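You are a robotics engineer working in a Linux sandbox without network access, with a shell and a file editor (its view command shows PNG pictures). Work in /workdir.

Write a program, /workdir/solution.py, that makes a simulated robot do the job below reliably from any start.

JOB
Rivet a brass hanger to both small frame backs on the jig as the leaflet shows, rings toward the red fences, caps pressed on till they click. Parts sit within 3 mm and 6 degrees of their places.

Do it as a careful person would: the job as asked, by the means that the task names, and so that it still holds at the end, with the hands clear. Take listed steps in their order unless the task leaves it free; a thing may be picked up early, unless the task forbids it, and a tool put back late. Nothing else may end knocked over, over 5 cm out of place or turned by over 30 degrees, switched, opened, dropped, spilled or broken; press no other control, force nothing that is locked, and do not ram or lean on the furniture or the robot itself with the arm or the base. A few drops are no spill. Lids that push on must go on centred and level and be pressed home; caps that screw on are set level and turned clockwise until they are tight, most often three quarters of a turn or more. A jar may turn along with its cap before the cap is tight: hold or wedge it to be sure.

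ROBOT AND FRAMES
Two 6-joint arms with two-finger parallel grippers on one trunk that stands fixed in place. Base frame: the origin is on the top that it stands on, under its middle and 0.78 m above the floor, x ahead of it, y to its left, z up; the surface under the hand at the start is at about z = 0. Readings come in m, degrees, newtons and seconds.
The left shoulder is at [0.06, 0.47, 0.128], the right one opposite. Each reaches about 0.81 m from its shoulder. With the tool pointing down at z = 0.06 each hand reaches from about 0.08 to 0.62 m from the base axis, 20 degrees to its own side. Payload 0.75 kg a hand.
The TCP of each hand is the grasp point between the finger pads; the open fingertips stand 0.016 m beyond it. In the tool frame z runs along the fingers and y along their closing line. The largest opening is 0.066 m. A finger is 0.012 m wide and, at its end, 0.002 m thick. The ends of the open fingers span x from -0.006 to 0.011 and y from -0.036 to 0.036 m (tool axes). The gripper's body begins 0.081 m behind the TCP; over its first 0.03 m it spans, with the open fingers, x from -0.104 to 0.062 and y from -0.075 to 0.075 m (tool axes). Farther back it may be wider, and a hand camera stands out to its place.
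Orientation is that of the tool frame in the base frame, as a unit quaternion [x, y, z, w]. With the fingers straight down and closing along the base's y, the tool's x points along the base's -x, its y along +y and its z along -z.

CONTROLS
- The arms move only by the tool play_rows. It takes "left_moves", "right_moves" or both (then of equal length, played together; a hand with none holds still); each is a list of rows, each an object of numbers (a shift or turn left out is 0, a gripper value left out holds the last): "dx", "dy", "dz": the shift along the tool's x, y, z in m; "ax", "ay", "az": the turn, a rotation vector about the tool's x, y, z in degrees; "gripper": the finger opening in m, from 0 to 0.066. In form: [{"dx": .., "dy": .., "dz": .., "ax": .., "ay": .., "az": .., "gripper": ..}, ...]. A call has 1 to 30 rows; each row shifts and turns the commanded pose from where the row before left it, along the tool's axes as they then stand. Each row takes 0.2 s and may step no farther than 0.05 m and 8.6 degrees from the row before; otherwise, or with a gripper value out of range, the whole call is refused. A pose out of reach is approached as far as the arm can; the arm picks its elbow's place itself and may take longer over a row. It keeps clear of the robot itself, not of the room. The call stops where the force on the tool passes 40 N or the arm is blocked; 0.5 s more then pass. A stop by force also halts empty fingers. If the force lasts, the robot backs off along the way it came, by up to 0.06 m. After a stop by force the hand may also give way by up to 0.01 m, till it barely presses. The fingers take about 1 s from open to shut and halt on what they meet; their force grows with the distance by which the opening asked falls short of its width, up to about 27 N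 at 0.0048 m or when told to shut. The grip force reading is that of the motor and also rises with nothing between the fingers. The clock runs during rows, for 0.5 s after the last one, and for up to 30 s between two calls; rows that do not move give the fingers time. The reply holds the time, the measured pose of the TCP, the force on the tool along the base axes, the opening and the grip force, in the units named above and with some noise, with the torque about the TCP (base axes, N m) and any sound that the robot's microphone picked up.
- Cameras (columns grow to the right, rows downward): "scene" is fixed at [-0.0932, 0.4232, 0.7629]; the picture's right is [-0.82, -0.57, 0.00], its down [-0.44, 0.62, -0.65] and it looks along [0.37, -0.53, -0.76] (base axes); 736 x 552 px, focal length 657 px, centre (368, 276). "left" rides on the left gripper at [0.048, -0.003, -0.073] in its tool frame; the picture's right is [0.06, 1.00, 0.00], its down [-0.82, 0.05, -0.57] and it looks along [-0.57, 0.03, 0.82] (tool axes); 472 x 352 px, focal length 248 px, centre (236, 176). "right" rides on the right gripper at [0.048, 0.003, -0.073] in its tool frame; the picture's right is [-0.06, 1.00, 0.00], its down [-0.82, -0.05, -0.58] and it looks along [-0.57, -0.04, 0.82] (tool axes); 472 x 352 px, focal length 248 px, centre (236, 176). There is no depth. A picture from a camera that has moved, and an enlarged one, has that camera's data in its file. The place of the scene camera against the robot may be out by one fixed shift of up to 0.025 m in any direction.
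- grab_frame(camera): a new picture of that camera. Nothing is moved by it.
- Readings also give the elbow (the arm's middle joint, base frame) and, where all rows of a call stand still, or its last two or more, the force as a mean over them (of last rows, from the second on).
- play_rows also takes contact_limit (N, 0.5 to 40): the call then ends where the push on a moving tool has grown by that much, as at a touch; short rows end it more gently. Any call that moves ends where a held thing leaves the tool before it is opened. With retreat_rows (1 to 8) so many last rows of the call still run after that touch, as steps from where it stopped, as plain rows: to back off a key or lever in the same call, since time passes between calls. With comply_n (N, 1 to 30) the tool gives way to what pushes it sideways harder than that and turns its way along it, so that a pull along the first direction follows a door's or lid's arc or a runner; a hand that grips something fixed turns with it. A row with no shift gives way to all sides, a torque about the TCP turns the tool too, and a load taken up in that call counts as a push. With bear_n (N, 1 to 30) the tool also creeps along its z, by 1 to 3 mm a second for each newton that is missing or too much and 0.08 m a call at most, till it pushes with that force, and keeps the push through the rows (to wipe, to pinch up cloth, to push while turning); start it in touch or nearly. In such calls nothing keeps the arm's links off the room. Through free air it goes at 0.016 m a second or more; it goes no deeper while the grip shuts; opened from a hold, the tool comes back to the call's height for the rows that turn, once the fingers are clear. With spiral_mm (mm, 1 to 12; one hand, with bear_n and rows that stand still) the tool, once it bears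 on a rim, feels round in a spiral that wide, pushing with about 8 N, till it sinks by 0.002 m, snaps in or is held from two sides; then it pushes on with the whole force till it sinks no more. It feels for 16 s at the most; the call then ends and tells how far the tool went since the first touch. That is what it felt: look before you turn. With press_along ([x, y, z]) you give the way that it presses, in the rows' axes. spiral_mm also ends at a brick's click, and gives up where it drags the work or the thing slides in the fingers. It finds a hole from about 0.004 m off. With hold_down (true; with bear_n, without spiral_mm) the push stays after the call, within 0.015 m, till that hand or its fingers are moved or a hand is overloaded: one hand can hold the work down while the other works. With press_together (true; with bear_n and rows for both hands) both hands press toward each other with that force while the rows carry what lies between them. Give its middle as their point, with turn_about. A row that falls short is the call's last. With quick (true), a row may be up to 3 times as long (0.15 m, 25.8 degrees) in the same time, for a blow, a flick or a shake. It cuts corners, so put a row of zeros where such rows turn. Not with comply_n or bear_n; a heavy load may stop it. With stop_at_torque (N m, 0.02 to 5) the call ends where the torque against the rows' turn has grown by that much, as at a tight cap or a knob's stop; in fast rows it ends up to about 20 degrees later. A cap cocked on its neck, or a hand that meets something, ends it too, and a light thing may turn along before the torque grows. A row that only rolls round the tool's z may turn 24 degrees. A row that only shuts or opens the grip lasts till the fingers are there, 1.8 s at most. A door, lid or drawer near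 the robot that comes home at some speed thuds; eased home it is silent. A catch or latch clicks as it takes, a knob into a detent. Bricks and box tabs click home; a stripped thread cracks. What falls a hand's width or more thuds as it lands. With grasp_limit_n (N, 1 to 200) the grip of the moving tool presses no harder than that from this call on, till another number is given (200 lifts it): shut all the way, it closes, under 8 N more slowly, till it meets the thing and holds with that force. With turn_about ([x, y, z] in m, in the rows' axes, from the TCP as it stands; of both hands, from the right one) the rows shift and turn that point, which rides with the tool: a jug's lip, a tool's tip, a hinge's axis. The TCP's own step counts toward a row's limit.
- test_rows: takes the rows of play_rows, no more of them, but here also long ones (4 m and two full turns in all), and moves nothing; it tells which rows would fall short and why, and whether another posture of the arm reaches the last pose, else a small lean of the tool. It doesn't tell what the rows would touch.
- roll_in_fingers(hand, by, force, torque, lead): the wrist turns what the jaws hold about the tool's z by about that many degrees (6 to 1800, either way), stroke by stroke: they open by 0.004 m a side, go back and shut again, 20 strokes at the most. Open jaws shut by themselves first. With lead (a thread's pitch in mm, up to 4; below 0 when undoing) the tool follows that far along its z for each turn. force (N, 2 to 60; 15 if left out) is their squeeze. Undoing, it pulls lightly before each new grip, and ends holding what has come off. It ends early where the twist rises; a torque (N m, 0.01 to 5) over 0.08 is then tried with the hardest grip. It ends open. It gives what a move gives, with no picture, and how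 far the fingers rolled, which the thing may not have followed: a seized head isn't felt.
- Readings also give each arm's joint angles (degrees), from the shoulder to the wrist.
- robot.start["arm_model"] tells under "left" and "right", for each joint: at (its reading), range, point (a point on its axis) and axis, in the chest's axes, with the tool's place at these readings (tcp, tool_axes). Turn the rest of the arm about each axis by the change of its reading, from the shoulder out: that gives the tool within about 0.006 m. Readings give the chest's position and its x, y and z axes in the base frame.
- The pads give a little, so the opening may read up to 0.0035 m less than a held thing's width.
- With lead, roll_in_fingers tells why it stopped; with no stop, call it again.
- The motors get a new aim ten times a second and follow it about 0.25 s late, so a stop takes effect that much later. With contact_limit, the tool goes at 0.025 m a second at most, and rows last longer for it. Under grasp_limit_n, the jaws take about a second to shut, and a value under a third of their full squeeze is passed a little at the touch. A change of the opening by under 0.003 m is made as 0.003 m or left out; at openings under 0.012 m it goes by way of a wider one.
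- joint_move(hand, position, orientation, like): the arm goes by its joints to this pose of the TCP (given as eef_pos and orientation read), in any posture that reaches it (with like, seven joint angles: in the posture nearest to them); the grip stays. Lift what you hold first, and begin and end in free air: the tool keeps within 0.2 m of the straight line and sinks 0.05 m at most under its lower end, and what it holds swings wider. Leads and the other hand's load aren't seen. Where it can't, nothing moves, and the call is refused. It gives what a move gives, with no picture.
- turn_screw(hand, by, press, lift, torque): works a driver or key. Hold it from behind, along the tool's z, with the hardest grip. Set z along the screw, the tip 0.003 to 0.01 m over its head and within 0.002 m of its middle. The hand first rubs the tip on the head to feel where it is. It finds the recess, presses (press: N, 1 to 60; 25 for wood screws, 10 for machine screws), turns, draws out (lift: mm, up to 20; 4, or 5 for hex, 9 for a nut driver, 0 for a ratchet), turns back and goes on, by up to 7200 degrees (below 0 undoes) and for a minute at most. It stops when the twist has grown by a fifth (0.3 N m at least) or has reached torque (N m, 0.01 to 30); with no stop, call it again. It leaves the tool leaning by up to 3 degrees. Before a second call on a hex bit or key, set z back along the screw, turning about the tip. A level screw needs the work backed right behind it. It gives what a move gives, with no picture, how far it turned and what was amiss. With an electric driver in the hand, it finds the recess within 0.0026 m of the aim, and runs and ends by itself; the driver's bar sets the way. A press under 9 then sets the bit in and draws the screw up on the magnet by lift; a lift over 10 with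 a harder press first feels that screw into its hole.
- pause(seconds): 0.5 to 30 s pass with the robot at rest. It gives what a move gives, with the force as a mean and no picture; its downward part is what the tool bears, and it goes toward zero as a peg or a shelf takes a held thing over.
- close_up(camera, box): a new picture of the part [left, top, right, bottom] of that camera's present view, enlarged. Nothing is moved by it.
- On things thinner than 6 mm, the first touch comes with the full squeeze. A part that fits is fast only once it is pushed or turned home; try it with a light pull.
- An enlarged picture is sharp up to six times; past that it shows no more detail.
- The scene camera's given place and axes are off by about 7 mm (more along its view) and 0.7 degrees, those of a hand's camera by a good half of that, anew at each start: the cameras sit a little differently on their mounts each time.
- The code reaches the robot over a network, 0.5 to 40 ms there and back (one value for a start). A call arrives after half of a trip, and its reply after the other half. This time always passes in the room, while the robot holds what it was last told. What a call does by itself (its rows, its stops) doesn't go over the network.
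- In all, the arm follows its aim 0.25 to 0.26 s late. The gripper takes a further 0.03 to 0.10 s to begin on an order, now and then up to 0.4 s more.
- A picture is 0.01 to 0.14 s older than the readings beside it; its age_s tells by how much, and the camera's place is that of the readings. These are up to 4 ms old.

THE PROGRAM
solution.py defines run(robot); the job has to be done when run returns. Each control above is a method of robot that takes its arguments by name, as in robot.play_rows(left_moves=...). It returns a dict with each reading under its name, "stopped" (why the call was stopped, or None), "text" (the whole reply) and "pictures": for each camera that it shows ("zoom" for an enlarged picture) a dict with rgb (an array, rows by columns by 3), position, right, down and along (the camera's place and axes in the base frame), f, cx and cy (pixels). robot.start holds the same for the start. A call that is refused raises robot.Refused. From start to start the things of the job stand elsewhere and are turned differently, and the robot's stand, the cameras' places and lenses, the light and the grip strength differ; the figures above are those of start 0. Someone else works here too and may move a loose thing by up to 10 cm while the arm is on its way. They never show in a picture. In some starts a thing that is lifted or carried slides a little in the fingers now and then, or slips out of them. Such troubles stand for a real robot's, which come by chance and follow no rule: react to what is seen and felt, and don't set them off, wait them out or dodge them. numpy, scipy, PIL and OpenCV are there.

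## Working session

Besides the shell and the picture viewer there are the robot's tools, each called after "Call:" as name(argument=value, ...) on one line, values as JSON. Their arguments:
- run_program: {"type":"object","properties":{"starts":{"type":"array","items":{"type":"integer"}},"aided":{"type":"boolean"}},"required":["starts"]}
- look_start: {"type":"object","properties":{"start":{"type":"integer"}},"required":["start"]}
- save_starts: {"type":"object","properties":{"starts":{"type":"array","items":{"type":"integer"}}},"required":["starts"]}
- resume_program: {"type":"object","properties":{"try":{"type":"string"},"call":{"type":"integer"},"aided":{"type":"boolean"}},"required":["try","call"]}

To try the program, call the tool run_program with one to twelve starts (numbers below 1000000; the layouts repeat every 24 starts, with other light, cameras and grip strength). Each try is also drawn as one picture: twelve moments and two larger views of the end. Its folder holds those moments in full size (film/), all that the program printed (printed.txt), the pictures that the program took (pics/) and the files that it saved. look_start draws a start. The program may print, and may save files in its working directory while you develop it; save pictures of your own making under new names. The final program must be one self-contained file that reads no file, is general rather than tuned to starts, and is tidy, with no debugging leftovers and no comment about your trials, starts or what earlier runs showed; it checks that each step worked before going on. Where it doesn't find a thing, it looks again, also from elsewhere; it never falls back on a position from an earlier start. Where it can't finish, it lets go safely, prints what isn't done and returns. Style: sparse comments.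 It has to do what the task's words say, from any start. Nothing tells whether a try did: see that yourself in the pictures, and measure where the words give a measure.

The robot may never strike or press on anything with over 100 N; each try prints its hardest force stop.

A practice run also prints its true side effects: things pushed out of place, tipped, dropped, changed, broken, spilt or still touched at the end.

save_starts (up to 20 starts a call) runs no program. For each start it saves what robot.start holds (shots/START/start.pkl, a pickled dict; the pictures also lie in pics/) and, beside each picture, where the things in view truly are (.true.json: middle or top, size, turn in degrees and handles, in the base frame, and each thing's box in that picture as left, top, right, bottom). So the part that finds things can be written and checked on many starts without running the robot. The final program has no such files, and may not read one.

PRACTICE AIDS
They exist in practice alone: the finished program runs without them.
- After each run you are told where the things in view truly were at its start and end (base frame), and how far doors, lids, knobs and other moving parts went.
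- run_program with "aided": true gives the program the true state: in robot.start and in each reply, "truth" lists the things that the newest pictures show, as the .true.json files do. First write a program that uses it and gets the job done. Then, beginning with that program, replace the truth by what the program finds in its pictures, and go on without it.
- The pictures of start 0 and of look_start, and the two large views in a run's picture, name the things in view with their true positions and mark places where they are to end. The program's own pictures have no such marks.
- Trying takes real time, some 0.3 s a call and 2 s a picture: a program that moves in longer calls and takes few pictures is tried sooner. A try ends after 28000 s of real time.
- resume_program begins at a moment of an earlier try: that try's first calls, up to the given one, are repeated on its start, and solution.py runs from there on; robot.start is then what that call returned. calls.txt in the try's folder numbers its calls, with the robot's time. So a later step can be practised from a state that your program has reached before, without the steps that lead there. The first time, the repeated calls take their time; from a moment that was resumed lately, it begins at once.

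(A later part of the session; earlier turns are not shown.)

Call:
run_program(starts=[372,373,374,375,376,377,378,379,380,381,382,383])

```text
start 372: the program ran to its end; ended at 953 s after 503 calls; force stops 0; side effects: none; picture: runs/049_start372/film.png
truly, at the start (base frame, m): press rivet middle [0.201, 0.294, 0.007], turned 159.0 degrees; small frame back middle [0.335, 0.145, 0.05], turned -90.0 degrees; brass hanger middle [0.334, 0.242, 0.027], turned -90.0 degrees; small frame back middle [0.335, -0.265, 0.05], turned 90.0 degrees; brass hanger middle [0.334, -0.362, 0.027], turned -90.0 degrees; rivet cap middle [0.471, 0.098, 0.017], turned -9.0 degrees; rivet cap middle [0.47, -0.124, 0.017], turned -69.0 degrees; riveting jig middle [0.335, -0.06, 0.035], turned -90.0 degrees; riveting board middle [0.335, -0.06, 0.024], turned -90.0 degrees; rubber stamp middle [0.26, 0.34, 0.039], turned -75.0 degrees; riveting leaflet middle [0.59, -0.16, 0.133], turned -90.0 degrees; tile shard middle [0.441, 0.403, -0.004], turned -90.0 degrees; ink pad middle [0.29, 0.49, 0.008], turned -90.0 degrees; tile shard middle [0.562, 0.118, -0.004], turned -90.0 degrees
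truly, at the end (base frame, m): small frame back middle [0.334, 0.004, 0.05], turned -91.0 degrees; brass hanger middle [0.391, 0.003, 0.054], turned -93.0 degrees; small frame back middle [0.334, -0.123, 0.05], turned -90.0 degrees; brass hanger middle [0.391, -0.124, 0.054], turned -91.0 degrees; rivet cap middle [0.374, 0.004, 0.058], turned -24.0 degrees; rivet cap middle [0.375, -0.124, 0.058], turned 158.0 degrees; rubber stamp middle [0.26, 0.34, 0.039], turned -75.0 degrees; wooden caddy middle [0.53, -0.523, 0.033], turned -65.0 degrees; picture hanger middle [0.569, -0.459, 0.017], turned -90.0 degrees; wood offcut middle [0.551, -0.564, 0.014], turned -78.0 degrees; riveting jig middle [0.335, -0.06, 0.035], turned -90.0 degrees; riveting board middle [0.335, -0.06, 0.024], turned -90.0 degrees; pencil stub middle [0.588, -0.582, 0.01], turned 119.0 degrees; riveting leaflet middle [0.59, -0.16, 0.133], turned -90.0 degrees

start 373: the program ran to its end; ended at 877 s after 493 calls; force stops 0; side effects: none; picture: runs/049_start373/film.png
truly, at the start (base frame, m): press rivet middle [0.261, 0.318, 0.007], turned -113.0 degrees; small frame back middle [0.285, 0.145, 0.05], turned -90.0 degrees; brass hanger middle [0.284, 0.242, 0.027], turned -90.0 degrees; press rivet middle [0.213, -0.394, 0.019], turned 61.0 degrees; small frame back middle [0.285, -0.265, 0.05], turned 90.0 degrees; brass hanger middle [0.283, -0.362, 0.027], turned -90.0 degrees; rivet cap middle [0.424, 0.104, 0.017], turned -1.0 degrees; rivet cap middle [0.412, -0.318, 0.017], turned 0.0 degrees; riveting jig middle [0.285, -0.06, 0.035], turned -90.0 degrees; riveting board middle [0.285, -0.06, 0.024], turned -90.0 degrees; riveting leaflet middle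 [0.54, -0.16, 0.133], turned -90.0 degrees; tile shard middle [0.391, 0.403, -0.004], turned -90.0 degrees; mortar lump middle [0.445, 0.409, -0.002], turned -90.0 degrees; mortar crumb middle [0.437, 0.209, -0.004], turned -90.0 degrees; rubber stamp middle [0.21, 0.34, 0.039], turned -75.0 degrees; mortar lump middle [0.397, 0.474, 0.004], turned -90.0 degrees
truly, at the end (base frame, m): small frame back middle [0.285, 0.004, 0.05], turned -92.0 degrees; brass hanger middle [0.342, 0.004, 0.054], turned -91.0 degrees; small frame back middle [0.285, -0.123, 0.05], turned -90.0 degrees; brass hanger middle [0.341, -0.124, 0.054], turned -90.0 degrees; rivet cap middle [0.325, 0.004, 0.058], turned 0.0 degrees; rivet cap middle [0.324, -0.124, 0.058], turned -75.0 degrees; rubber stamp middle [0.21, 0.34, 0.039], turned -75.0 degrees; ink pad middle [0.24, 0.49, 0.008], turned -90.0 degrees; tile shard middle [0.391, 0.403, -0.004], turned -90.0 degrees; mortar lump middle [0.397, 0.474, 0.004], turned -90.0 degrees; split rivet middle [0.4, -0.492, 0.015], turned 66.0 degrees; split rivet middle [0.407, -0.475, 0.012], turned -97.0 degrees; split rivet middle [0.403, -0.5, 0.012], turned -124.0 degrees; split rivet middle [0.418, -0.485, 0.012], turned -136.0 degrees; split rivet middle [0.422, -0.497, 0.014], turned 159.0 degrees; split rivet middle [0.414, -0.516, 0.014], turned -159.0 degrees
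truly, parts that move: picture hanger ring turns from 0 (shut) to 100 (open) degrees: 26.2 at the start, 26.2 to 26.2 on the way, 26.2 at the end; picture hanger ring turns from 0 (shut) to 100 (open) degrees: 26.2 at the start, 26.2 to 26.2 on the way, 26.2 at the end; picture hanger ring turns from 0 (shut) to 100 (open) degrees: 29.6 at the start, 29.6 to 29.6 on the way, 29.6 at the end

start 374: the program ran to its end; ended at 882 s after 493 calls; force stops 0; side effects: none; picture: runs/049_start374/film.png
truly, at the start (base frame, m): press rivet middle [0.225, 0.216, 0.019], turned 89.0 degrees; small frame back middle [0.285, 0.145, 0.05], turned -90.0 degrees; brass hanger middle [0.284, 0.242, 0.027], turned -90.0 degrees; press rivet middle [0.167, -0.244, 0.019], turned -32.0 degrees; small frame back middle [0.285, -0.265, 0.05], turned 90.0 degrees; brass hanger middle [0.283, -0.362, 0.027], turned -90.0 degrees; rivet cap middle [0.41, 0.09, 0.017], turned -123.0 degrees; rivet cap middle [0.347, -0.207, 0.017], turned -144.0 degrees; riveting jig middle [0.285, -0.06, 0.035], turned -90.0 degrees; riveting board middle [0.285, -0.06, 0.024], turned -90.0 degrees; riveting leaflet middle [0.54, -0.16, 0.133], turned -90.0 degrees; rubber stamp middle [0.21, 0.34, 0.039], turned -75.0 degrees; mortar crumb middle [0.437, 0.209, -0.004], turned -90.0 degrees; tile shard middle [0.512, 0.117, -0.004], turned -90.0 degrees; tile shard middle [0.391, 0.403, -0.004], turned -90.0 degrees; mortar lump middle [0.397, 0.474, 0.004], turned -90.0 degrees
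truly, at the end (base frame, m): small frame back middle [0.285, 0.004, 0.05], turned -90.0 degrees; brass hanger middle [0.341, 0.004, 0.054], turned -91.0 degrees; small frame back middle [0.285, -0.123, 0.05], turned -91.0 degrees; brass hanger middle [0.342, -0.124, 0.054], turned -89.0 degrees; rivet cap middle [0.325, 0.004, 0.058], turned -112.0 degrees; rivet cap middle [0.326, -0.124, 0.058], turned -176.0 degrees; rubber stamp middle [0.21, 0.34, 0.039], turned -75.0 degrees; tile shard middle [0.391, 0.403, -0.004], turned -90.0 degrees; wooden caddy middle [0.48, -0.523, 0.033], turned -66.0 degrees; picture hanger middle [0.519, -0.46, 0.017], turned -90.0 degrees; picture hanger middle [0.525, -0.48, 0.01], turned -138.0 degrees; riveting jig middle [0.285, -0.06, 0.035], turned -90.0 degrees; riveting leaflet middle [0.54, -0.16, 0.133], turned -90.0 degrees; pencil stub middle [0.537, -0.582, 0.01], turned 119.0 degrees; riveting board middle [0.285, -0.06, 0.024], turned -90.0 degrees; picture hanger middle [0.618, -0.405, 0.002], turned -125.0 degrees

start 375: the program ran to its end; ended at 846 s after 501 calls; force stops 0; side effects: none; picture: runs/049_start375/film.png
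truly, at the start (base frame, m): press rivet middle [0.17, 0.219, 0.019], turned -143.0 degrees; small frame back middle [0.285, 0.145, 0.05], turned -90.0 degrees; brass hanger middle [0.284, 0.242, 0.027], turned -90.0 degrees; press rivet middle [0.256, -0.201, 0.019], turned -166.0 degrees; small frame back middle [0.285, -0.265, 0.05], turned 90.0 degrees; brass hanger middle [0.283, -0.362, 0.027], turned -90.0 degrees; rivet cap middle [0.35, 0.227, 0.017], turned -155.0 degrees; rivet cap middle [0.416, -0.367, 0.017], turned -156.0 degrees; riveting jig middle [0.285, -0.06, 0.035], turned -90.0 degrees; riveting board middle [0.285, -0.06, 0.024], turned -90.0 degrees; mortar crumb middle [0.437, 0.209, -0.004], turned -90.0 degrees; rubber stamp middle [0.21, 0.34, 0.039], turned -75.0 degrees; tile shard middle [0.391, 0.403, -0.004], turned -90.0 degrees; tile shard middle [0.512, 0.117, -0.004], turned -90.0 degrees; mortar lump middle [0.445, 0.409, -0.002], turned -90.0 degrees; riveting leaflet middle [0.54, -0.16, 0.133], turned -90.0 degrees
truly, at the end (base frame, m): small frame back middle [0.285, 0.003, 0.05], turned -90.0 degrees; brass hanger middle [0.342, 0.004, 0.054], turned -90.0 degrees; small frame back middle [0.284, -0.124, 0.05], turned -90.0 degrees; brass hanger middle [0.341, -0.124, 0.054], turned -87.0 degrees; rivet cap middle [0.326, 0.003, 0.058], turned -170.0 degrees; rivet cap middle [0.325, -0.125, 0.058], turned -171.0 degrees; rubber stamp middle [0.21, 0.34, 0.039], turned -75.0 degrees; ink pad middle [0.24, 0.49, 0.008], turned -90.0 degrees; tile shard middle [0.391, 0.403, -0.004], turned -90.0 degrees; mortar lump middle [0.445, 0.409, -0.002], turned -90.0 degrees; wooden caddy middle [0.48, -0.523, 0.033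], turned -66.0 degrees; picture hanger middle [0.519, -0.46, 0.017], turned -90.0 degrees; picture hanger middle [0.525, -0.48, 0.01], turned -138.0 degrees; wood offcut middle [0.501, -0.564, 0.014], turned -78.0 degrees; pencil stub middle [0.537, -0.582, 0.01], turned 119.0 degrees; riveting leaflet middle [0.54, -0.16, 0.133], turned -90.0 degrees
truly, parts that move: picture hanger ring turns from 0 (shut) to 100 (open) degrees: -6.7 at the start, -6.7 to -6.7 on the way, -6.7 at the end; picture hanger ring turns from 0 (shut) to 100 (open) degrees: 26.2 at the start, 26.2 to 26.2 on the way, 26.2 at the end; picture hanger ring turns from 0 (shut) to 100 (open) degrees: 26.3 at the start, 26.3 to 26.3 on the way, 26.3 at the end

start 376: the program ran to its end; ended at 832 s after 473 calls; force stops 0; side effects: none; picture: runs/049_start376/film.png
truly, at the start (base frame, m): press rivet middle [0.18, 0.088, 0.019], turned -2.0 degrees; small frame back middle [0.285, 0.145, 0.05], turned -90.0 degrees; brass hanger middle [0.284, 0.242, 0.027], turned -90.0 degrees; press rivet middle [0.19, -0.45, 0.007], turned 8.0 degrees; small frame back middle [0.285, -0.265, 0.05], turned 90.0 degrees; brass hanger middle [0.283, -0.362, 0.027], turned -90.0 degrees; rivet cap middle [0.383, 0.187, 0.017], turned 135.0 degrees; rivet cap middle [0.409, -0.25, 0.017], turned 175.0 degrees; riveting jig middle [0.285, -0.06, 0.035], turned -90.0 degrees; riveting board middle [0.285, -0.06, 0.024], turned -90.0 degrees; mortar crumb middle [0.437, 0.209, -0.004], turned -90.0 degrees; riveting leaflet middle [0.54, -0.16, 0.133], turned -90.0 degrees; rubber stamp middle [0.21, 0.34, 0.039], turned -75.0 degrees; tile shard middle [0.391, 0.403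, -0.004], turned -90.0 degrees; tile shard middle [0.512, 0.117, -0.004], turned -90.0 degrees; mortar lump middle [0.445, 0.409, -0.002], turned -90.0 degrees
truly, at the end (base frame, m): small frame back middle [0.284, 0.003, 0.05], turned -89.0 degrees; brass hanger middle [0.341, 0.003, 0.054], turned -91.0 degrees; small frame back middle [0.284, -0.123, 0.05], turned -91.0 degrees; brass hanger middle [0.341, -0.125, 0.054], turned -91.0 degrees; rivet cap middle [0.324, 0.004, 0.058], turned 105.0 degrees; rivet cap middle [0.324, -0.125, 0.058], turned 144.0 degrees; rubber stamp middle [0.21, 0.34, 0.039], turned -75.0 degrees; wooden caddy middle [0.48, -0.523, 0.033], turned -66.0 degrees; picture hanger middle [0.519, -0.46, 0.017], turned -90.0 degrees; picture hanger middle [0.525, -0.48, 0.01], turned -138.0 degrees; pencil stub middle [0.537, -0.582, 0.01], turned 119.0 degrees; riveting leaflet middle [0.54, -0.16, 0.133], turned -90.0 degrees; riveting jig middle [0.285, -0.06, 0.035], turned -90.0 degrees; riveting board middle [0.285, -0.06, 0.024], turned -90.0 degrees; picture hanger middle [0.629, -0.423, 0.002], turned -165.0 degrees

start 377: the program ran to its end; ended at 1421 s after 835 calls; force stops 0; side effects: none; picture: runs/049_start377/film.png
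truly, at the start (base frame, m): press rivet middle [0.118, 0.06, 0.005], turned 4.0 degrees; small frame back middle [0.285, 0.145, 0.05], turned -90.0 degrees; brass hanger middle [0.284, 0.242, 0.027], turned -90.0 degrees; press rivet middle [0.173, -0.331, 0.019], turned -54.0 degrees; small frame back middle [0.285, -0.265, 0.05], turned 90.0 degrees; brass hanger middle [0.283, -0.362, 0.027], turned -90.0 degrees; rivet cap middle [0.357, 0.083, 0.017], turned 58.0 degrees; riveting jig middle [0.285, -0.06, 0.035], turned -90.0 degrees; riveting board middle [0.285, -0.06, 0.024], turned -90.0 degrees; riveting leaflet middle [0.54, -0.16, 0.133], turned -90.0 degrees; mortar crumb middle [0.437, 0.209, -0.004], turned -90.0 degrees; rubber stamp middle [0.21, 0.34, 0.039], turned -75.0 degrees; tile shard middle [0.512, 0.117, -0.004], turned -90.0 degrees; tile shard middle [0.391, 0.403, -0.004], turned -90.0 degrees; mortar lump middle [0.397, 0.474, 0.004], turned -90.0 degrees
truly, at the end (base frame, m): small frame back middle [0.284, 0.003, 0.05], turned -89.0 degrees; brass hanger middle [0.341, 0.005, 0.054], turned -88.0 degrees; small frame back middle [0.285, -0.123, 0.05], turned -90.0 degrees; brass hanger middle [0.342, -0.123, 0.054], turned -89.0 degrees; rivet cap middle [0.324, 0.004, 0.058], turned -92.0 degrees; rivet cap middle [0.326, -0.124, 0.058], turned 49.0 degrees; rubber stamp middle [0.21, 0.34, 0.039], turned -75.0 degrees; tile shard middle [0.391, 0.403, -0.004], turned -90.0 degrees; wooden caddy middle [0.48, -0.523, 0.033], turned -66.0 degrees; picture hanger middle [0.519, -0.46, 0.017], turned -90.0 degrees; picture hanger middle [0.525, -0.48, 0.01], turned -138.0 degrees; wood offcut middle [0.501, -0.564, 0.014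], turned -78.0 degrees; pencil stub middle [0.537, -0.582, 0.01], turned 119.0 degrees; riveting leaflet middle [0.54, -0.16, 0.133], turned -90.0 degrees; riveting jig middle [0.285, -0.06, 0.035], turned -90.0 degrees; riveting board middle [0.285, -0.06, 0.024], turned -90.0 degrees
truly, parts that move: picture hanger ring turns from 0 (shut) to 100 (open) degrees: -6.7 at the start, -6.7 to -6.7 on the way, -6.7 at the end; picture hanger ring turns from 0 (shut) to 100 (open) degrees: 26.2 at the start, 26.2 to 26.2 on the way, 26.2 at the end; picture hanger ring turns from 0 (shut) to 100 (open) degrees: 18.9 at the start, 18.9 to 18.9 on the way, 18.9 at the end; picture hanger ring turns from 0 (shut) to 100 (open) degrees: 26.3 at the start, 26.3 to 26.3 on the way, 26.3 at the end

start 378: the program ran to its end; ended at 1034 s after 559 calls; force stops 0; side effects: none; picture: runs/049_start378/film.png
truly, at the start (base frame, m): press rivet middle [0.165, 0.201, 0.019], turned 94.0 degrees; small frame back middle [0.285, 0.145, 0.05], turned -90.0 degrees; brass hanger middle [0.284, 0.242, 0.027], turned -90.0 degrees; press rivet middle [0.186, -0.421, 0.005], turned -68.0 degrees; small frame back middle [0.285, -0.265, 0.05], turned 90.0 degrees; brass hanger middle [0.283, -0.362, 0.027], turned -90.0 degrees; rivet cap middle [0.413, -0.205, 0.017], turned 130.0 degrees; riveting jig middle [0.285, -0.06, 0.035], turned -90.0 degrees; riveting board middle [0.285, -0.06, 0.024], turned -90.0 degrees; rubber stamp middle [0.21, 0.34, 0.039], turned -75.0 degrees; riveting leaflet middle [0.54, -0.16, 0.133], turned -90.0 degrees; mortar crumb middle [0.437, 0.209, -0.004], turned -90.0 degrees; tile shard middle [0.391,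 0.403, -0.004], turned -90.0 degrees; tile shard middle [0.512, 0.117, -0.004], turned -90.0 degrees; mortar lump middle [0.397, 0.474, 0.004], turned -90.0 degrees; ink pad middle [0.24, 0.49, 0.008], turned -90.0 degrees
truly, at the end (base frame, m): small frame back middle [0.284, 0.004, 0.05], turned -90.0 degrees; brass hanger middle [0.342, 0.004, 0.054], turned -92.0 degrees; small frame back middle [0.284, -0.123, 0.05], turned -90.0 degrees; brass hanger middle [0.341, -0.124, 0.054], turned -90.0 degrees; rivet cap middle [0.325, 0.004, 0.058], turned 167.0 degrees; rivet cap middle [0.324, -0.124, 0.058], turned 54.0 degrees; rubber stamp middle [0.21, 0.34, 0.039], turned -75.0 degrees; wooden caddy middle [0.48, -0.523, 0.033], turned -66.0 degrees; picture hanger middle [0.519, -0.46, 0.017], turned -90.0 degrees; picture hanger middle [0.525, -0.48, 0.01], turned -138.0 degrees; wood offcut middle [0.501, -0.564, 0.014], turned -78.0 degrees; pencil stub middle [0.537, -0.582, 0.01], turned 119.0 degrees; riveting leaflet middle [0.54, -0.16, 0.133], turned -90.0 degrees; riveting jig middle [0.285, -0.06, 0.035], turned -90.0 degrees; riveting board middle [0.285, -0.06, 0.024], turned -90.0 degrees; picture hanger middle [0.624, -0.425, 0.002], turned -157.0 degrees
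the cap is no longer where it was

start 379: the program ran to its end; ended at 953 s after 488 calls; force stops 0; side effects: none; picture: runs/049_start379/film.png
truly, at the start (base frame, m): press rivet middle [0.217, 0.227, 0.019], turned -108.0 degrees; small frame back middle [0.335, 0.145, 0.05], turned -90.0 degrees; brass hanger middle [0.334, 0.242, 0.027], turned -90.0 degrees; press rivet middle [0.319, -0.437, 0.007], turned 124.0 degrees; small frame back middle [0.335, -0.265, 0.05], turned 90.0 degrees; brass hanger middle [0.334, -0.362, 0.027], turned -90.0 degrees; rivet cap middle [0.466, 0.195, 0.017], turned -119.0 degrees; rivet cap middle [0.464, -0.174, 0.017], turned -138.0 degrees; riveting jig middle [0.335, -0.06, 0.035], turned -90.0 degrees; riveting board middle [0.335, -0.06, 0.024], turned -90.0 degrees; riveting leaflet middle [0.59, -0.16, 0.133], turned -90.0 degrees; rubber stamp middle [0.26, 0.34, 0.039], turned -75.0 degrees; mortar crumb middle [0.487, 0.209, -0.004], turned -90.0 degrees; tile shard middle [0.441, 0.403, -0.004], turned -90.0 degrees; tile shard middle [0.562, 0.118, -0.004], turned -90.0 degrees; ink pad middle [0.29, 0.49, 0.008], turned -90.0 degrees
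truly, at the end (base frame, m): small frame back middle [0.335, 0.004, 0.05], turned -91.0 degrees; brass hanger middle [0.392, 0.004, 0.054], turned -88.0 degrees; small frame back middle [0.334, -0.125, 0.05], turned -88.0 degrees; brass hanger middle [0.391, -0.124, 0.054], turned -88.0 degrees; rivet cap middle [0.375, 0.003, 0.058], turned 93.0 degrees; rivet cap middle [0.374, -0.124, 0.058], turned 87.0 degrees; rubber stamp middle [0.26, 0.34, 0.039], turned -75.0 degrees; ink pad middle [0.29, 0.49, 0.008], turned -90.0 degrees; tile shard middle [0.441, 0.403, -0.004], turned -90.0 degrees; mortar lump middle [0.447, 0.474, 0.004], turned -90.0 degrees; split rivet middle [0.457, -0.475, 0.012], turned -97.0 degrees; split rivet middle [0.468, -0.485, 0.012], turned -136.0 degrees; split rivet middle [0.466, -0.497, 0.012], turned 140.0 degrees; split rivet middle [0.472, -0.497, 0.014], turned 159.0 degrees; split rivet middle [0.476, -0.514, 0.012], turned 130.0 degrees; mortar lump middle [0.495, 0.409, -0.002], turned -90.0 degrees

start 380: the program ran to its end; ended at 1152 s after 610 calls; force stops 0; side effects: none; picture: runs/049_start380/film.png
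truly, at the start (base frame, m): press rivet middle [0.159, 0.236, 0.019], turned 38.0 degrees; small frame back middle [0.285, 0.145, 0.05], turned -90.0 degrees; brass hanger middle [0.284, 0.242, 0.027], turned -90.0 degrees; press rivet middle [0.319, -0.417, 0.007], turned 61.0 degrees; small frame back middle [0.285, -0.265, 0.05], turned 90.0 degrees; brass hanger middle [0.283, -0.362, 0.027], turned -90.0 degrees; rivet cap middle [0.356, 0.308, 0.0], turned 1.0 degrees; rivet cap middle [0.413, -0.042, 0.017], turned 34.0 degrees; riveting jig middle [0.285, -0.06, 0.035], turned -90.0 degrees; riveting board middle [0.285, -0.06, 0.024], turned -90.0 degrees; rubber stamp middle [0.21, 0.34, 0.039], turned -75.0 degrees; riveting leaflet middle [0.54, -0.16, 0.133], turned -90.0 degrees; mortar crumb middle [0.437, 0.209, -0.004], turned -90.0 degrees; tile shard middle [0.391, 0.403, -0.004], turned -90.0 degrees; mortar lump middle [0.445, 0.409, -0.002], turned -90.0 degrees; tile shard middle [0.512, 0.117, -0.004], turned -90.0 degrees
truly, at the end (base frame, m): small frame back middle [0.284, 0.002, 0.05], turned -88.0 degrees; brass hanger middle [0.341, 0.004, 0.054], turned -89.0 degrees; small frame back middle [0.285, -0.123, 0.05], turned -90.0 degrees; brass hanger middle [0.341, -0.124, 0.054], turned -91.0 degrees; rivet cap middle [0.324, 0.004, 0.058], turned 98.0 degrees; rivet cap middle [0.325, -0.123, 0.058], turned -88.0 degrees; rubber stamp middle [0.21, 0.34, 0.039], turned -75.0 degrees; ink pad middle [0.24, 0.49, 0.008], turned -90.0 degrees; tile shard middle [0.391, 0.403, -0.004], turned -90.0 degrees; mortar lump middle [0.397, 0.474, 0.004], turned -90.0 degrees; mortar lump middle [0.445, 0.409, -0.002], turned -90.0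 degrees; wooden caddy middle [0.48, -0.523, 0.033], turned -66.0 degrees; picture hanger middle [0.519, -0.46, 0.017], turned -90.0 degrees; wire spool middle [0.459, -0.592, 0.015], turned -70.0 degrees; picture hanger middle [0.525, -0.48, 0.01], turned -138.0 degrees; mortar lump middle [0.538, 0.439, 0.011], turned -90.0 degrees

start 381: the program ran to its end; ended at 899 s after 520 calls; force stops 0; side effects: none; picture: runs/049_start381/film.png
truly, at the start (base frame, m): press rivet middle [0.336, 0.205, 0.019], turned -137.0 degrees; small frame back middle [0.285, 0.145, 0.05], turned -90.0 degrees; brass hanger middle [0.284, 0.242, 0.027], turned -90.0 degrees; press rivet middle [0.22, -0.386, 0.019], turned 61.0 degrees; small frame back middle [0.285, -0.265, 0.05], turned 90.0 degrees; brass hanger middle [0.283, -0.362, 0.027], turned -90.0 degrees; rivet cap middle [0.415, 0.175, 0.017], turned -70.0 degrees; rivet cap middle [0.402, -0.222, 0.017], turned -102.0 degrees; riveting jig middle [0.285, -0.06, 0.035], turned -90.0 degrees; riveting board middle [0.285, -0.06, 0.024], turned -90.0 degrees; riveting leaflet middle [0.54, -0.16, 0.133], turned -90.0 degrees; rubber stamp middle [0.21, 0.34, 0.039], turned -75.0 degrees; mortar crumb middle [0.437, 0.209, -0.004], turned -90.0 degrees; tile shard middle [0.391, 0.403, -0.004], turned -90.0 degrees; mortar lump middle [0.397, 0.474, 0.004], turned -90.0 degrees; tile shard middle [0.512, 0.117, -0.004], turned -90.0 degrees
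truly, at the end (base frame, m): small frame back middle [0.284, 0.003, 0.05], turned -90.0 degrees; brass hanger middle [0.342, 0.004, 0.054], turned -91.0 degrees; small frame back middle [0.284, -0.123, 0.05], turned -90.0 degrees; brass hanger middle [0.342, -0.124, 0.054], turned -91.0 degrees; rivet cap middle [0.324, 0.003, 0.058], turned -90.0 degrees; rivet cap middle [0.325, -0.123, 0.058], turned -87.0 degrees; rubber stamp middle [0.21, 0.34, 0.039], turned -75.0 degrees; tile shard middle [0.391, 0.403, -0.004], turned -90.0 degrees; wooden caddy middle [0.48, -0.523, 0.033], turned -66.0 degrees; picture hanger middle [0.519, -0.46, 0.017], turned -90.0 degrees; picture hanger middle [0.525, -0.48, 0.01], turned -138.0 degrees; mortar crumb middle [0.437, 0.209, -0.004], turned -90.0 degrees; pencil stub middle [0.537, -0.582, 0.01], turned 119.0 degrees; riveting leaflet middle [0.54, -0.16, 0.133], turned -90.0 degrees; riveting jig middle [0.285, -0.06, 0.035], turned -90.0 degrees; riveting board middle [0.285, -0.06, 0.024], turned -90.0 degrees

start 382: the program ran to its end; ended at 948 s after 534 calls; force stops 0; side effects: none; picture: runs/049_start382/film.png
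truly, at the start (base frame, m): press rivet middle [0.337, 0.252, 0.019], turned 94.0 degrees; small frame back middle [0.285, 0.145, 0.05], turned -90.0 degrees; brass hanger middle [0.284, 0.242, 0.027], turned -90.0 degrees; press rivet middle [0.305, -0.462, 0.007], turned 70.0 degrees; small frame back middle [0.285, -0.265, 0.05], turned 90.0 degrees; brass hanger middle [0.283, -0.362, 0.027], turned -90.0 degrees; rivet cap middle [0.386, 0.214, 0.017], turned -47.0 degrees; rivet cap middle [0.392, -0.361, 0.017], turned -113.0 degrees; riveting jig middle [0.285, -0.06, 0.035], turned -90.0 degrees; riveting board middle [0.285, -0.06, 0.024], turned -90.0 degrees; tile shard middle [0.391, 0.403, -0.004], turned -90.0 degrees; rubber stamp middle [0.21, 0.34, 0.039], turned -75.0 degrees; mortar lump middle [0.445, 0.409, -0.002], turned -90.0 degrees; riveting leaflet middle [0.54, -0.16, 0.133], turned -90.0 degrees; mortar lump middle [0.397, 0.474, 0.004], turned -90.0 degrees; mortar crumb middle [0.437, 0.209, -0.004], turned -90.0 degrees
truly, at the end (base frame, m): small frame back middle [0.284, 0.003, 0.05], turned -91.0 degrees; brass hanger middle [0.341, 0.003, 0.054], turned -91.0 degrees; small frame back middle [0.284, -0.124, 0.05], turned -90.0 degrees; brass hanger middle [0.341, -0.124, 0.054], turned -89.0 degrees; rivet cap middle [0.325, 0.003, 0.058], turned -61.0 degrees; rivet cap middle [0.324, -0.124, 0.058], turned -84.0 degrees; rubber stamp middle [0.21, 0.34, 0.039], turned -75.0 degrees; ink pad middle [0.24, 0.49, 0.008], turned -90.0 degrees; tile shard middle [0.391, 0.403, -0.004], turned -90.0 degrees; mortar lump middle [0.397, 0.474, 0.004], turned -90.0 degrees; split rivet middle [0.414, -0.516, 0.014], turned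 -159.0 degrees; mortar lump middle [0.445, 0.409, -0.002], turned -90.0 degrees; wooden caddy middle [0.48, -0.523, 0.033], turned -66.0 degrees; picture hanger ring middle [0.506, -0.457, 0.02], turned to 26.2 degrees (shut 0.0, open 100.0); picture hanger middle [0.519, -0.46, 0.017], turned -90.0 degrees; wire spool middle [0.459, -0.592, 0.015], turned -70.0 degrees
truly, parts that move: picture hanger ring turns from 0 (shut) to 100 (open) degrees: 5.7 at the start, 5.7 to 5.7 on the way, 5.7 at the end; picture hanger ring turns from 0 (shut) to 100 (open) degrees: -6.7 at the start, -6.7 to -6.7 on the way, -6.7 at the end; picture hanger ring turns from 0 (shut) to 100 (open) degrees: 26.2 at the start, 26.2 to 26.2 on the way, 26.2 at the end
the rivet is no longer where it was

start 383: the program ran to its end; ended at 873 s after 495 calls; force stops 0; side effects: none; picture: runs/049_start383/film.png
truly, at the start (base frame, m): press rivet middle [0.151, 0.158, 0.019], turned -140.0 degrees; small frame back middle [0.285, 0.145, 0.05], turned -90.0 degrees; brass hanger middle [0.284, 0.242, 0.027], turned -90.0 degrees; press rivet middle [0.124, -0.213, 0.005], turned -89.0 degrees; small frame back middle [0.285, -0.265, 0.05], turned 90.0 degrees; brass hanger middle [0.283, -0.362, 0.027], turned -90.0 degrees; rivet cap middle [0.424, 0.17, 0.017], turned 50.0 degrees; riveting jig middle [0.285, -0.06, 0.035], turned -90.0 degrees; riveting board middle [0.285, -0.06, 0.024], turned -90.0 degrees; mortar crumb middle [0.437, 0.209, -0.004], turned -90.0 degrees; rubber stamp middle [0.21, 0.34, 0.039], turned -75.0 degrees; tile shard middle [0.391, 0.403, -0.004], turned -90.0 degrees; mortar lump middle [0.445, 0.409, -0.002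], turned -90.0 degrees; riveting leaflet middle [0.54, -0.16, 0.133], turned -90.0 degrees; tile shard middle [0.512, 0.117, -0.004], turned -90.0 degrees; mortar lump middle [0.397, 0.474, 0.004], turned -90.0 degrees
truly, at the end (base frame, m): small frame back middle [0.285, 0.003, 0.05], turned -91.0 degrees; brass hanger middle [0.342, 0.003, 0.054], turned -91.0 degrees; small frame back middle [0.284, -0.124, 0.05], turned -90.0 degrees; brass hanger middle [0.341, -0.125, 0.054], turned -90.0 degrees; rivet cap middle [0.325, 0.003, 0.058], turned 36.0 degrees; rivet cap middle [0.324, -0.125, 0.058], turned 147.0 degrees; rubber stamp middle [0.21, 0.34, 0.039], turned -75.0 degrees; tile shard middle [0.391, 0.403, -0.004], turned -90.0 degrees; wooden caddy middle [0.48, -0.523, 0.033], turned -66.0 degrees; picture hanger middle [0.519, -0.46, 0.017], turned -90.0 degrees; picture hanger middle [0.525, -0.48, 0.01], turned -138.0 degrees; wood offcut middle [0.501, -0.564, 0.014], turned -78.0 degrees; pencil stub middle [0.537, -0.582, 0.01], turned 119.0 degrees; riveting leaflet middle [0.54, -0.16, 0.133], turned -90.0 degrees; riveting jig middle [0.285, -0.06, 0.035], turned -90.0 degrees; riveting board middle [0.285, -0.06, 0.024], turned -90.0 degrees
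```

```bash
cd /workdir && cmp solution.py tools/final_048.py && cmp solution.py runs/049_start383/solution.py && echo same; head -8 runs/049_start377/calls.txt | cut -c1-220; echo; for d in runs/048_start3* runs/049_start3*; do echo "$d: calls $(wc -l < $d/calls.txt) heard: $(grep -o -i -E 'thud|snap|click|crack|slip[a-z]*|left the|stopped[^,;]*' $d/calls.txt | sort | uniq -c | tr '\n' ' ') printed: $(tr '\n' '|' < $d/printed.txt | cut -c1-120)"; done; cat tools/calls.py | head -30; cat tools/pics.py | head -30
```

```text
same
1 3.5 s play_rows
2 5.7 s play_rows
3 5.7 s grab_frame
4 6.4 s grab_frame
5 6.7 s test_rows
6 8.4 s play_rows
7 8.4 s test_rows
8 10.8 s play_rows

runs/048_start360: calls 536 heard:  printed: 
runs/048_start361: calls 536 heard:  printed: 
runs/048_start362: calls 532 heard:  printed: 
runs/048_start363: calls 520 heard:  printed: the cap is no longer where it was|
runs/048_start364: calls 488 heard:  printed: 
runs/048_start365: calls 484 heard:  printed: 
runs/048_start366: calls 573 heard:  printed: 
runs/048_start367: calls 511 heard:  printed: 
runs/048_start368: calls 509 heard:  printed: the cap is no longer where it was|
runs/048_start369: calls 510 heard:  printed: 
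runs/048_start370: calls 462 heard:  printed: 
runs/048_start371: calls 587 heard:  printed: 
runs/049_start372: calls 503 heard:  printed: 
runs/049_start373: calls 493 heard:  printed: 
runs/049_start374: calls 493 heard:  printed: 
runs/049_start375: calls 501 heard:  printed: 
runs/049_start376: calls 473 heard:  printed: 
runs/049_start377: calls 835 heard:  printed: 
runs/049_start378: calls 559 heard:  printed: the cap is no longer where it was|
runs/049_start379: calls 488 heard:  printed: 
runs/049_start380: calls 610 heard:  printed: 
runs/049_start381: calls 520 heard:  printed: 
runs/049_start382: calls 534 heard:  printed: the rivet is no longer where it was|
runs/049_start383: calls 495 heard:  printed: 
import os; os.environ['MODS']='geo const arm'
exec(open('/workdir/tools/lib.py').read())
run=sys.argv[1]; lo,hi=map(int,sys.argv[2:4])
R=unpickle(f'/workdir/runs/{run}/record.pkl'); jig=np.array([o for o in R[0]['truth'] if o['name']=='riveting jig'][0]['centre'])*(1,1,0)
for i in range(lo,hi+1):
    n,k,r=R[i]
    if n=='test_rows': print(i,'test',r['text'][:170]); continue
    if n!='play_rows': print(i,n,k.get('camera')); continue
    s='left' if 'left_moves' in k else 'right'; Rm=Rotation.from_quat(r[s+'_orientation']).as_matrix()
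    print(i,s,len(k[s+'_moves']),'tip',((r[s+'_eef_pos']+Rm@TIP-jig)*1e3).round(1),'z',Rm[:,2],'x',Rm[:,0],'F',np.round(r[s+'_force']),'q',np.round(np.delete(r[s+'_joint angles'],2)),'w',r[s+'_gripper_width'],(r['stopped'] or '')[:20])
import sys,glob,cv2,numpy as np
from PIL import Image
run=sys.argv[1]; want=list(map(int,sys.argv[2:]))
calls=[int(l.split()[0]) for l in open(f'/workdir/runs/{run}/calls.txt') if l.split()[-1] in('close_up','grab_frame')]
files=[f for f in sorted(glob.glob(f'/workdir/runs/{run}/pics/*.png'),key=lambda f:int(f.split('/')[-1].split('_')[0])) if '/000_' not in f]
print(len(calls),len(files)); P=dict(zip(calls[::-1],files[::-1]))
ims=[]
for n in want:
    im=cv2.resize(np.array(Image.open(P[n]).convert('RGB')),(420,313),interpolation=cv2.INTER_AREA)
    cv2.putText(im,str(n),(5,22),0,0.8,(0,255,255),2); ims.append(im); print(n,P[n])
ims+=[np.zeros_like(ims[0])]*(-len(ims)%3)
Image.fromarray(np.vstack([np.hstack(ims[i:i+3]) for i in range(0,len(ims),3)])).save('/tmp/a.png')
```

View /workdir/runs/049_start377/film.png

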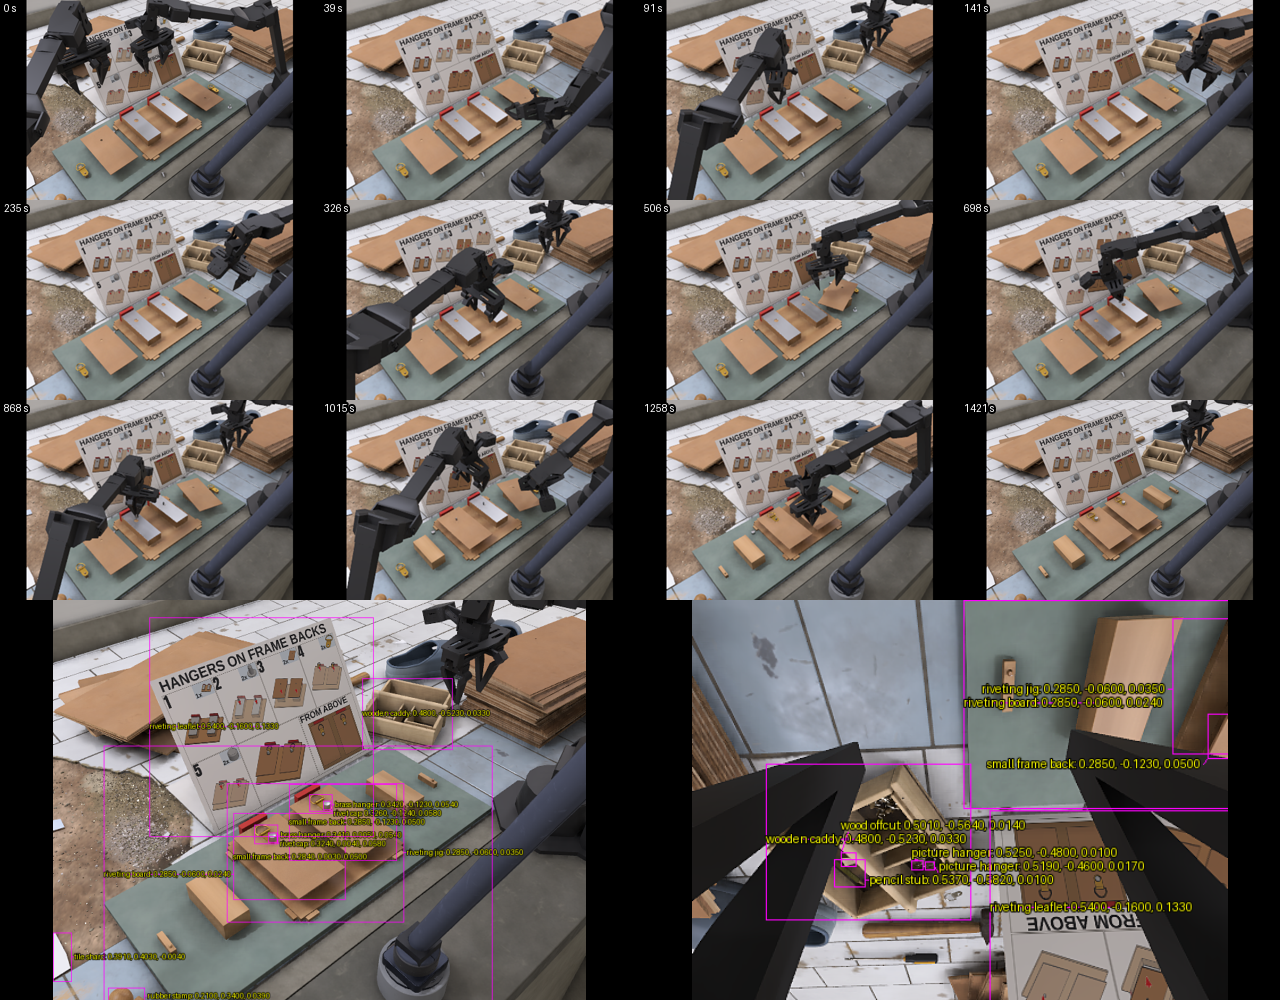

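```bash
cd /workdir && ls runs/049_start377/film; ls runs/049_start377/pics | grep -c png; ls runs/049_start377/pics | grep png | tr '\n' ' ' | cut -c1-2500; echo; grep -E "grab_frame|close_up" runs/049_start377/calls.txt | awk '$2<720{printf "%s:%s:%s ", $1,$2,substr($4,1,1)}' | cut -c1-3500
```

```text
00_0s.png
01_39s.png
02_91s.png
03_141s.png
04_235s.png
05_326s.png
06_506s.png
07_698s.png
08_868s.png
09_1015s.png
10_1258s.png
11_1421s.png
331
000_left.png 000_right.png 000_scene.png 004_right.png 005_right.png 011_right.png 015_right.png 020_right.png 024_right.png 027_right.png 033_right.png 040_right.png 045_right.png 052_left.png 056_left.png 061_left.png 065_left.png 068_left.png 072_left.png 076_left.png 082_zoom.png 083_zoom.png 084_zoom.png 086_zoom.png 087_zoom.png 088_zoom.png 089_zoom.png 092_zoom.png 096_zoom.png 099_zoom.png 101_zoom.png 102_zoom.png 104_zoom.png 105_zoom.png 106_zoom.png 107_zoom.png 108_zoom.png 109_zoom.png 114_zoom.png 115_zoom.png 116_zoom.png 118_zoom.png 119_zoom.png 120_zoom.png 121_zoom.png 122_zoom.png 123_zoom.png 126_zoom.png 127_zoom.png 128_zoom.png 130_zoom.png 131_zoom.png 132_zoom.png 133_zoom.png 134_zoom.png 135_zoom.png 140_zoom.png 143_zoom.png 147_zoom.png 148_zoom.png 149_zoom.png 150_zoom.png 151_zoom.png 152_zoom.png 153_zoom.png 154_zoom.png 155_zoom.png 160_zoom.png 161_zoom.png 162_zoom.png 163_zoom.png 164_zoom.png 165_zoom.png 166_zoom.png 167_zoom.png 168_zoom.png 172_zoom.png 173_zoom.png 174_zoom.png 175_zoom.png 176_zoom.png 177_zoom.png 178_zoom.png 179_zoom.png 180_zoom.png 185_zoom.png 186_zoom.png 187_zoom.png 188_zoom.png 190_zoom.png 191_zoom.png 192_zoom.png 193_zoom.png 194_zoom.png 198_zoom.png 204_zoom.png 205_zoom.png 206_zoom.png 208_zoom.png 209_zoom.png 210_zoom.png 211_zoom.png 212_zoom.png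 213_zoom.png 218_zoom.png 219_zoom.png 220_zoom.png 222_zoom.png 223_zoom.png 224_zoom.png 225_zoom.png 226_zoom.png 227_zoom.png 233_zoom.png 234_zoom.png 235_zoom.png 237_zoom.png 238_zoom.png 239_zoom.png 240_zoom.png 241_zoom.png 242_zoom.png 245_zoom.png 246_zoom.png 247_zoom.png 248_zoom.png 249_zoom.png 250_zoom.png 251_zoom.png 252_zoom.png 253_zoom.png 258_zoom.png 259_zoom.png 260_zoom.png 261_zoom.png 262_zoom.png 263_zoom.png 264_zoom.png 265_zoom.png 266_zoom.png 269_zoom.png 270_zoom.png 271_zoom.png 272_zoom.png 273_zoom.png 274_zoom.png 275_zoom.png 276_zoom.png 277_zoom.png 282_zoom.png 283_zoom.png 284_zoom.png 285_zoom.png 286_zoom.png 287_zoom.png 288_zoom.png 289_zoom.png 290_zoom.png 296_zoom.png 297_zoom.png 298_zoom.png 299_zoom.png 300_zoom.png 301_zoom.png 302_zoom.png 303_zoom.png 304_zoom.png 307_zoom.png 308_zoom.png 309_zoom.png 311_zoom.png 312_zoom.png 313_zoom.png 314_zoom.png 315_zoom.png 316_zoom.png 320_zoom.png 321_zoom.png 322_zoom.png 323_zoom.png 324_zoom.png 325_zoom.png 326_zoom.png 327_zoom.png 328_zoom.png 332_zoom.png 335_zoom.png 338_right.png 339_zoom.png 340_zoom.png 349_right.png 350

3:5.7:g 4:6.4:g 9:10.8:g 12:16.0:g 16:24.5:g 19:28.8:g 22:32.4:g 26:45.5:g 31:60.1:g 35:67.6:g 40:79.1:g 43:84.3:g 47:92.7:g 50:97.0:g 53:100.2:g 56:107.5:g 59:114.3:g 64:124.7:c 65:124.7:c 66:131.6:c 67:131.8:c 68:132.1:c 69:132.4:c 70:132.4:c 73:137.0:c 76:141.2:c 79:148.6:c 80:148.6:c 81:157.1:c 82:157.1:c 83:157.3:c 84:157.5:c 85:157.7:c 86:158.0:c 87:158.2:c 91:172.1:c 92:172.1:c 93:179.2:c 94:179.5:c 95:179.7:c 96:179.8:c 97:180.2:c 98:180.2:c 99:180.2:c 102:184.9:c 103:184.9:c 104:191.9:c 105:192.3:c 106:192.7:c 107:193.0:c 108:193.4:c 109:193.8:c 110:194.3:c 114:208.2:c 117:212.9:c 120:219.8:c 121:219.8:c 122:225.9:c 123:226.3:c 124:226.5:c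 125:226.6:c 126:226.8:c 127:227.0:c 128:227.4:c 132:240.2:c 133:240.2:c 134:246.6:c 135:246.8:c 136:246.9:c 137:247.1:c 138:247.3:c 139:247.4:c 140:247.6:c 143:253.4:c 144:253.4:c 145:259.7:c 146:259.9:c 147:260.0:c 148:260.6:c 149:260.9:c 150:261.4:c 151:261.6:c 155:273.1:c 156:273.2:c 157:276.5:c 158:276.6:c 159:276.9:c 160:277.1:c 161:277.2:c 162:277.3:c 163:277.5:c 167:290.3:c 172:306.1:c 173:306.1:c 174:308.8:c 175:308.9:c 176:309.0:c 177:309.2:c 178:309.3:c 179:309.4:c 180:309.6:c 185:321.9:c 186:321.9:c 187:325.5:c 188:325.6:c 189:325.8:c 190:326.0:c 191:326.4:c 192:326.5:c 193:326.6:c 199:342.2:c 200:342.2:c 201:346.5:c 202:346.7:c 203:346.9:c 204:347.0:c 205:347.1:c 206:347.4:c 207:347.6:c 210:352.4:c 211:352.5:c 212:357.4:c 213:357.6:c 214:357.8:c 215:357.9:c 216:358.1:c 217:358.2:c 218:358.3:c 222:367.8:c 223:367.8:c 224:372.0:c 225:372.3:c 226:372.5:c 227:372.6:c 228:372.7:c 229:372.9:c 230:373.0:c 233:379.1:c 234:379.1:c 235:384.0:c 236:384.2:c 237:384.4:c 238:384.6:c 239:384.9:c 240:385.0:c 241:385.2:c 245:393.9:c 246:393.9:c 247:398.1:c 248:398.2:c 249:398.3:c 250:398.6:c 251:398.7:c 252:398.8:c 253:398.9:c 258:414.6:c 259:414.7:c 260:418.1:c 261:418.3:c 262:418.4:c 263:418.6:c 264:418.7:c 265:418.9:c 266:419.0:c 269:425.1:c 270:425.2:c 271:430.0:c 272:430.1:c 273:430.3:c 274:430.4:c 275:430.4:c 276:430.6:c 277:430.7:c 281:442.4:c 282:442.5:c 283:447.0:c 284:447.1:c 285:447.2:c 286:447.5:c 287:447.7:c 288:447.8:c 289:448.0:c 292:452.9:c 295:459.6:c 298:464.4:g 299:464.8:c 300:464.9:c 308:482.2:g 309:482.7:c 310:482.7:c 318:498.8:g 319:499.2:c 320:499.3:c 329:521.5:g 330:521.9:c 331:521.9:c 348:559.0:c 349:559.1:c 350:564.1:c 351:564.7:c 352:564.9:c 353:565.4:c 354:565.7:c 355:565.8:c 356:566.1:c 360:578.5:c 364:594.9:c 369:603.0:c 371:604.7:c 381:625.4:g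 382:625.8:c 383:625.9:c 384:625.9:c 401:663.0:g 402:663.5:c 403:663.6:c 406:667.5:c 409:679.0:c 415:688.7:c 417:690.9:c 420:697.9:c 421:697.9:c 433:716.1:c 
```

```bash
cd /workdir && python3 tools/pics.py 049_start377 3 12 19 295 298 318 329 348 349 360 364 369 >/dev/null; python3 - <<'EOF'
from PIL import Image
ims=[Image.open(f'/workdir/runs/049_start377/film/{n}.png').convert('RGB') for n in ('00_0s','01_39s','03_141s','04_235s','06_506s','07_698s')]
print(ims[0].size)
w,h=ims[0].size
box=(int(w*0.55),int(h*0.33),int(w*0.9),int(h*0.68))
out=Image.new('RGB',(1290,2*322))
for i,im in enumerate(ims): out.paste(im.crop(box).resize((430,322),Image.LANCZOS),((i%3)*430,(i//3)*322))
out.save('/tmp/b.png')
EOF
```

```text
(640, 400)
```

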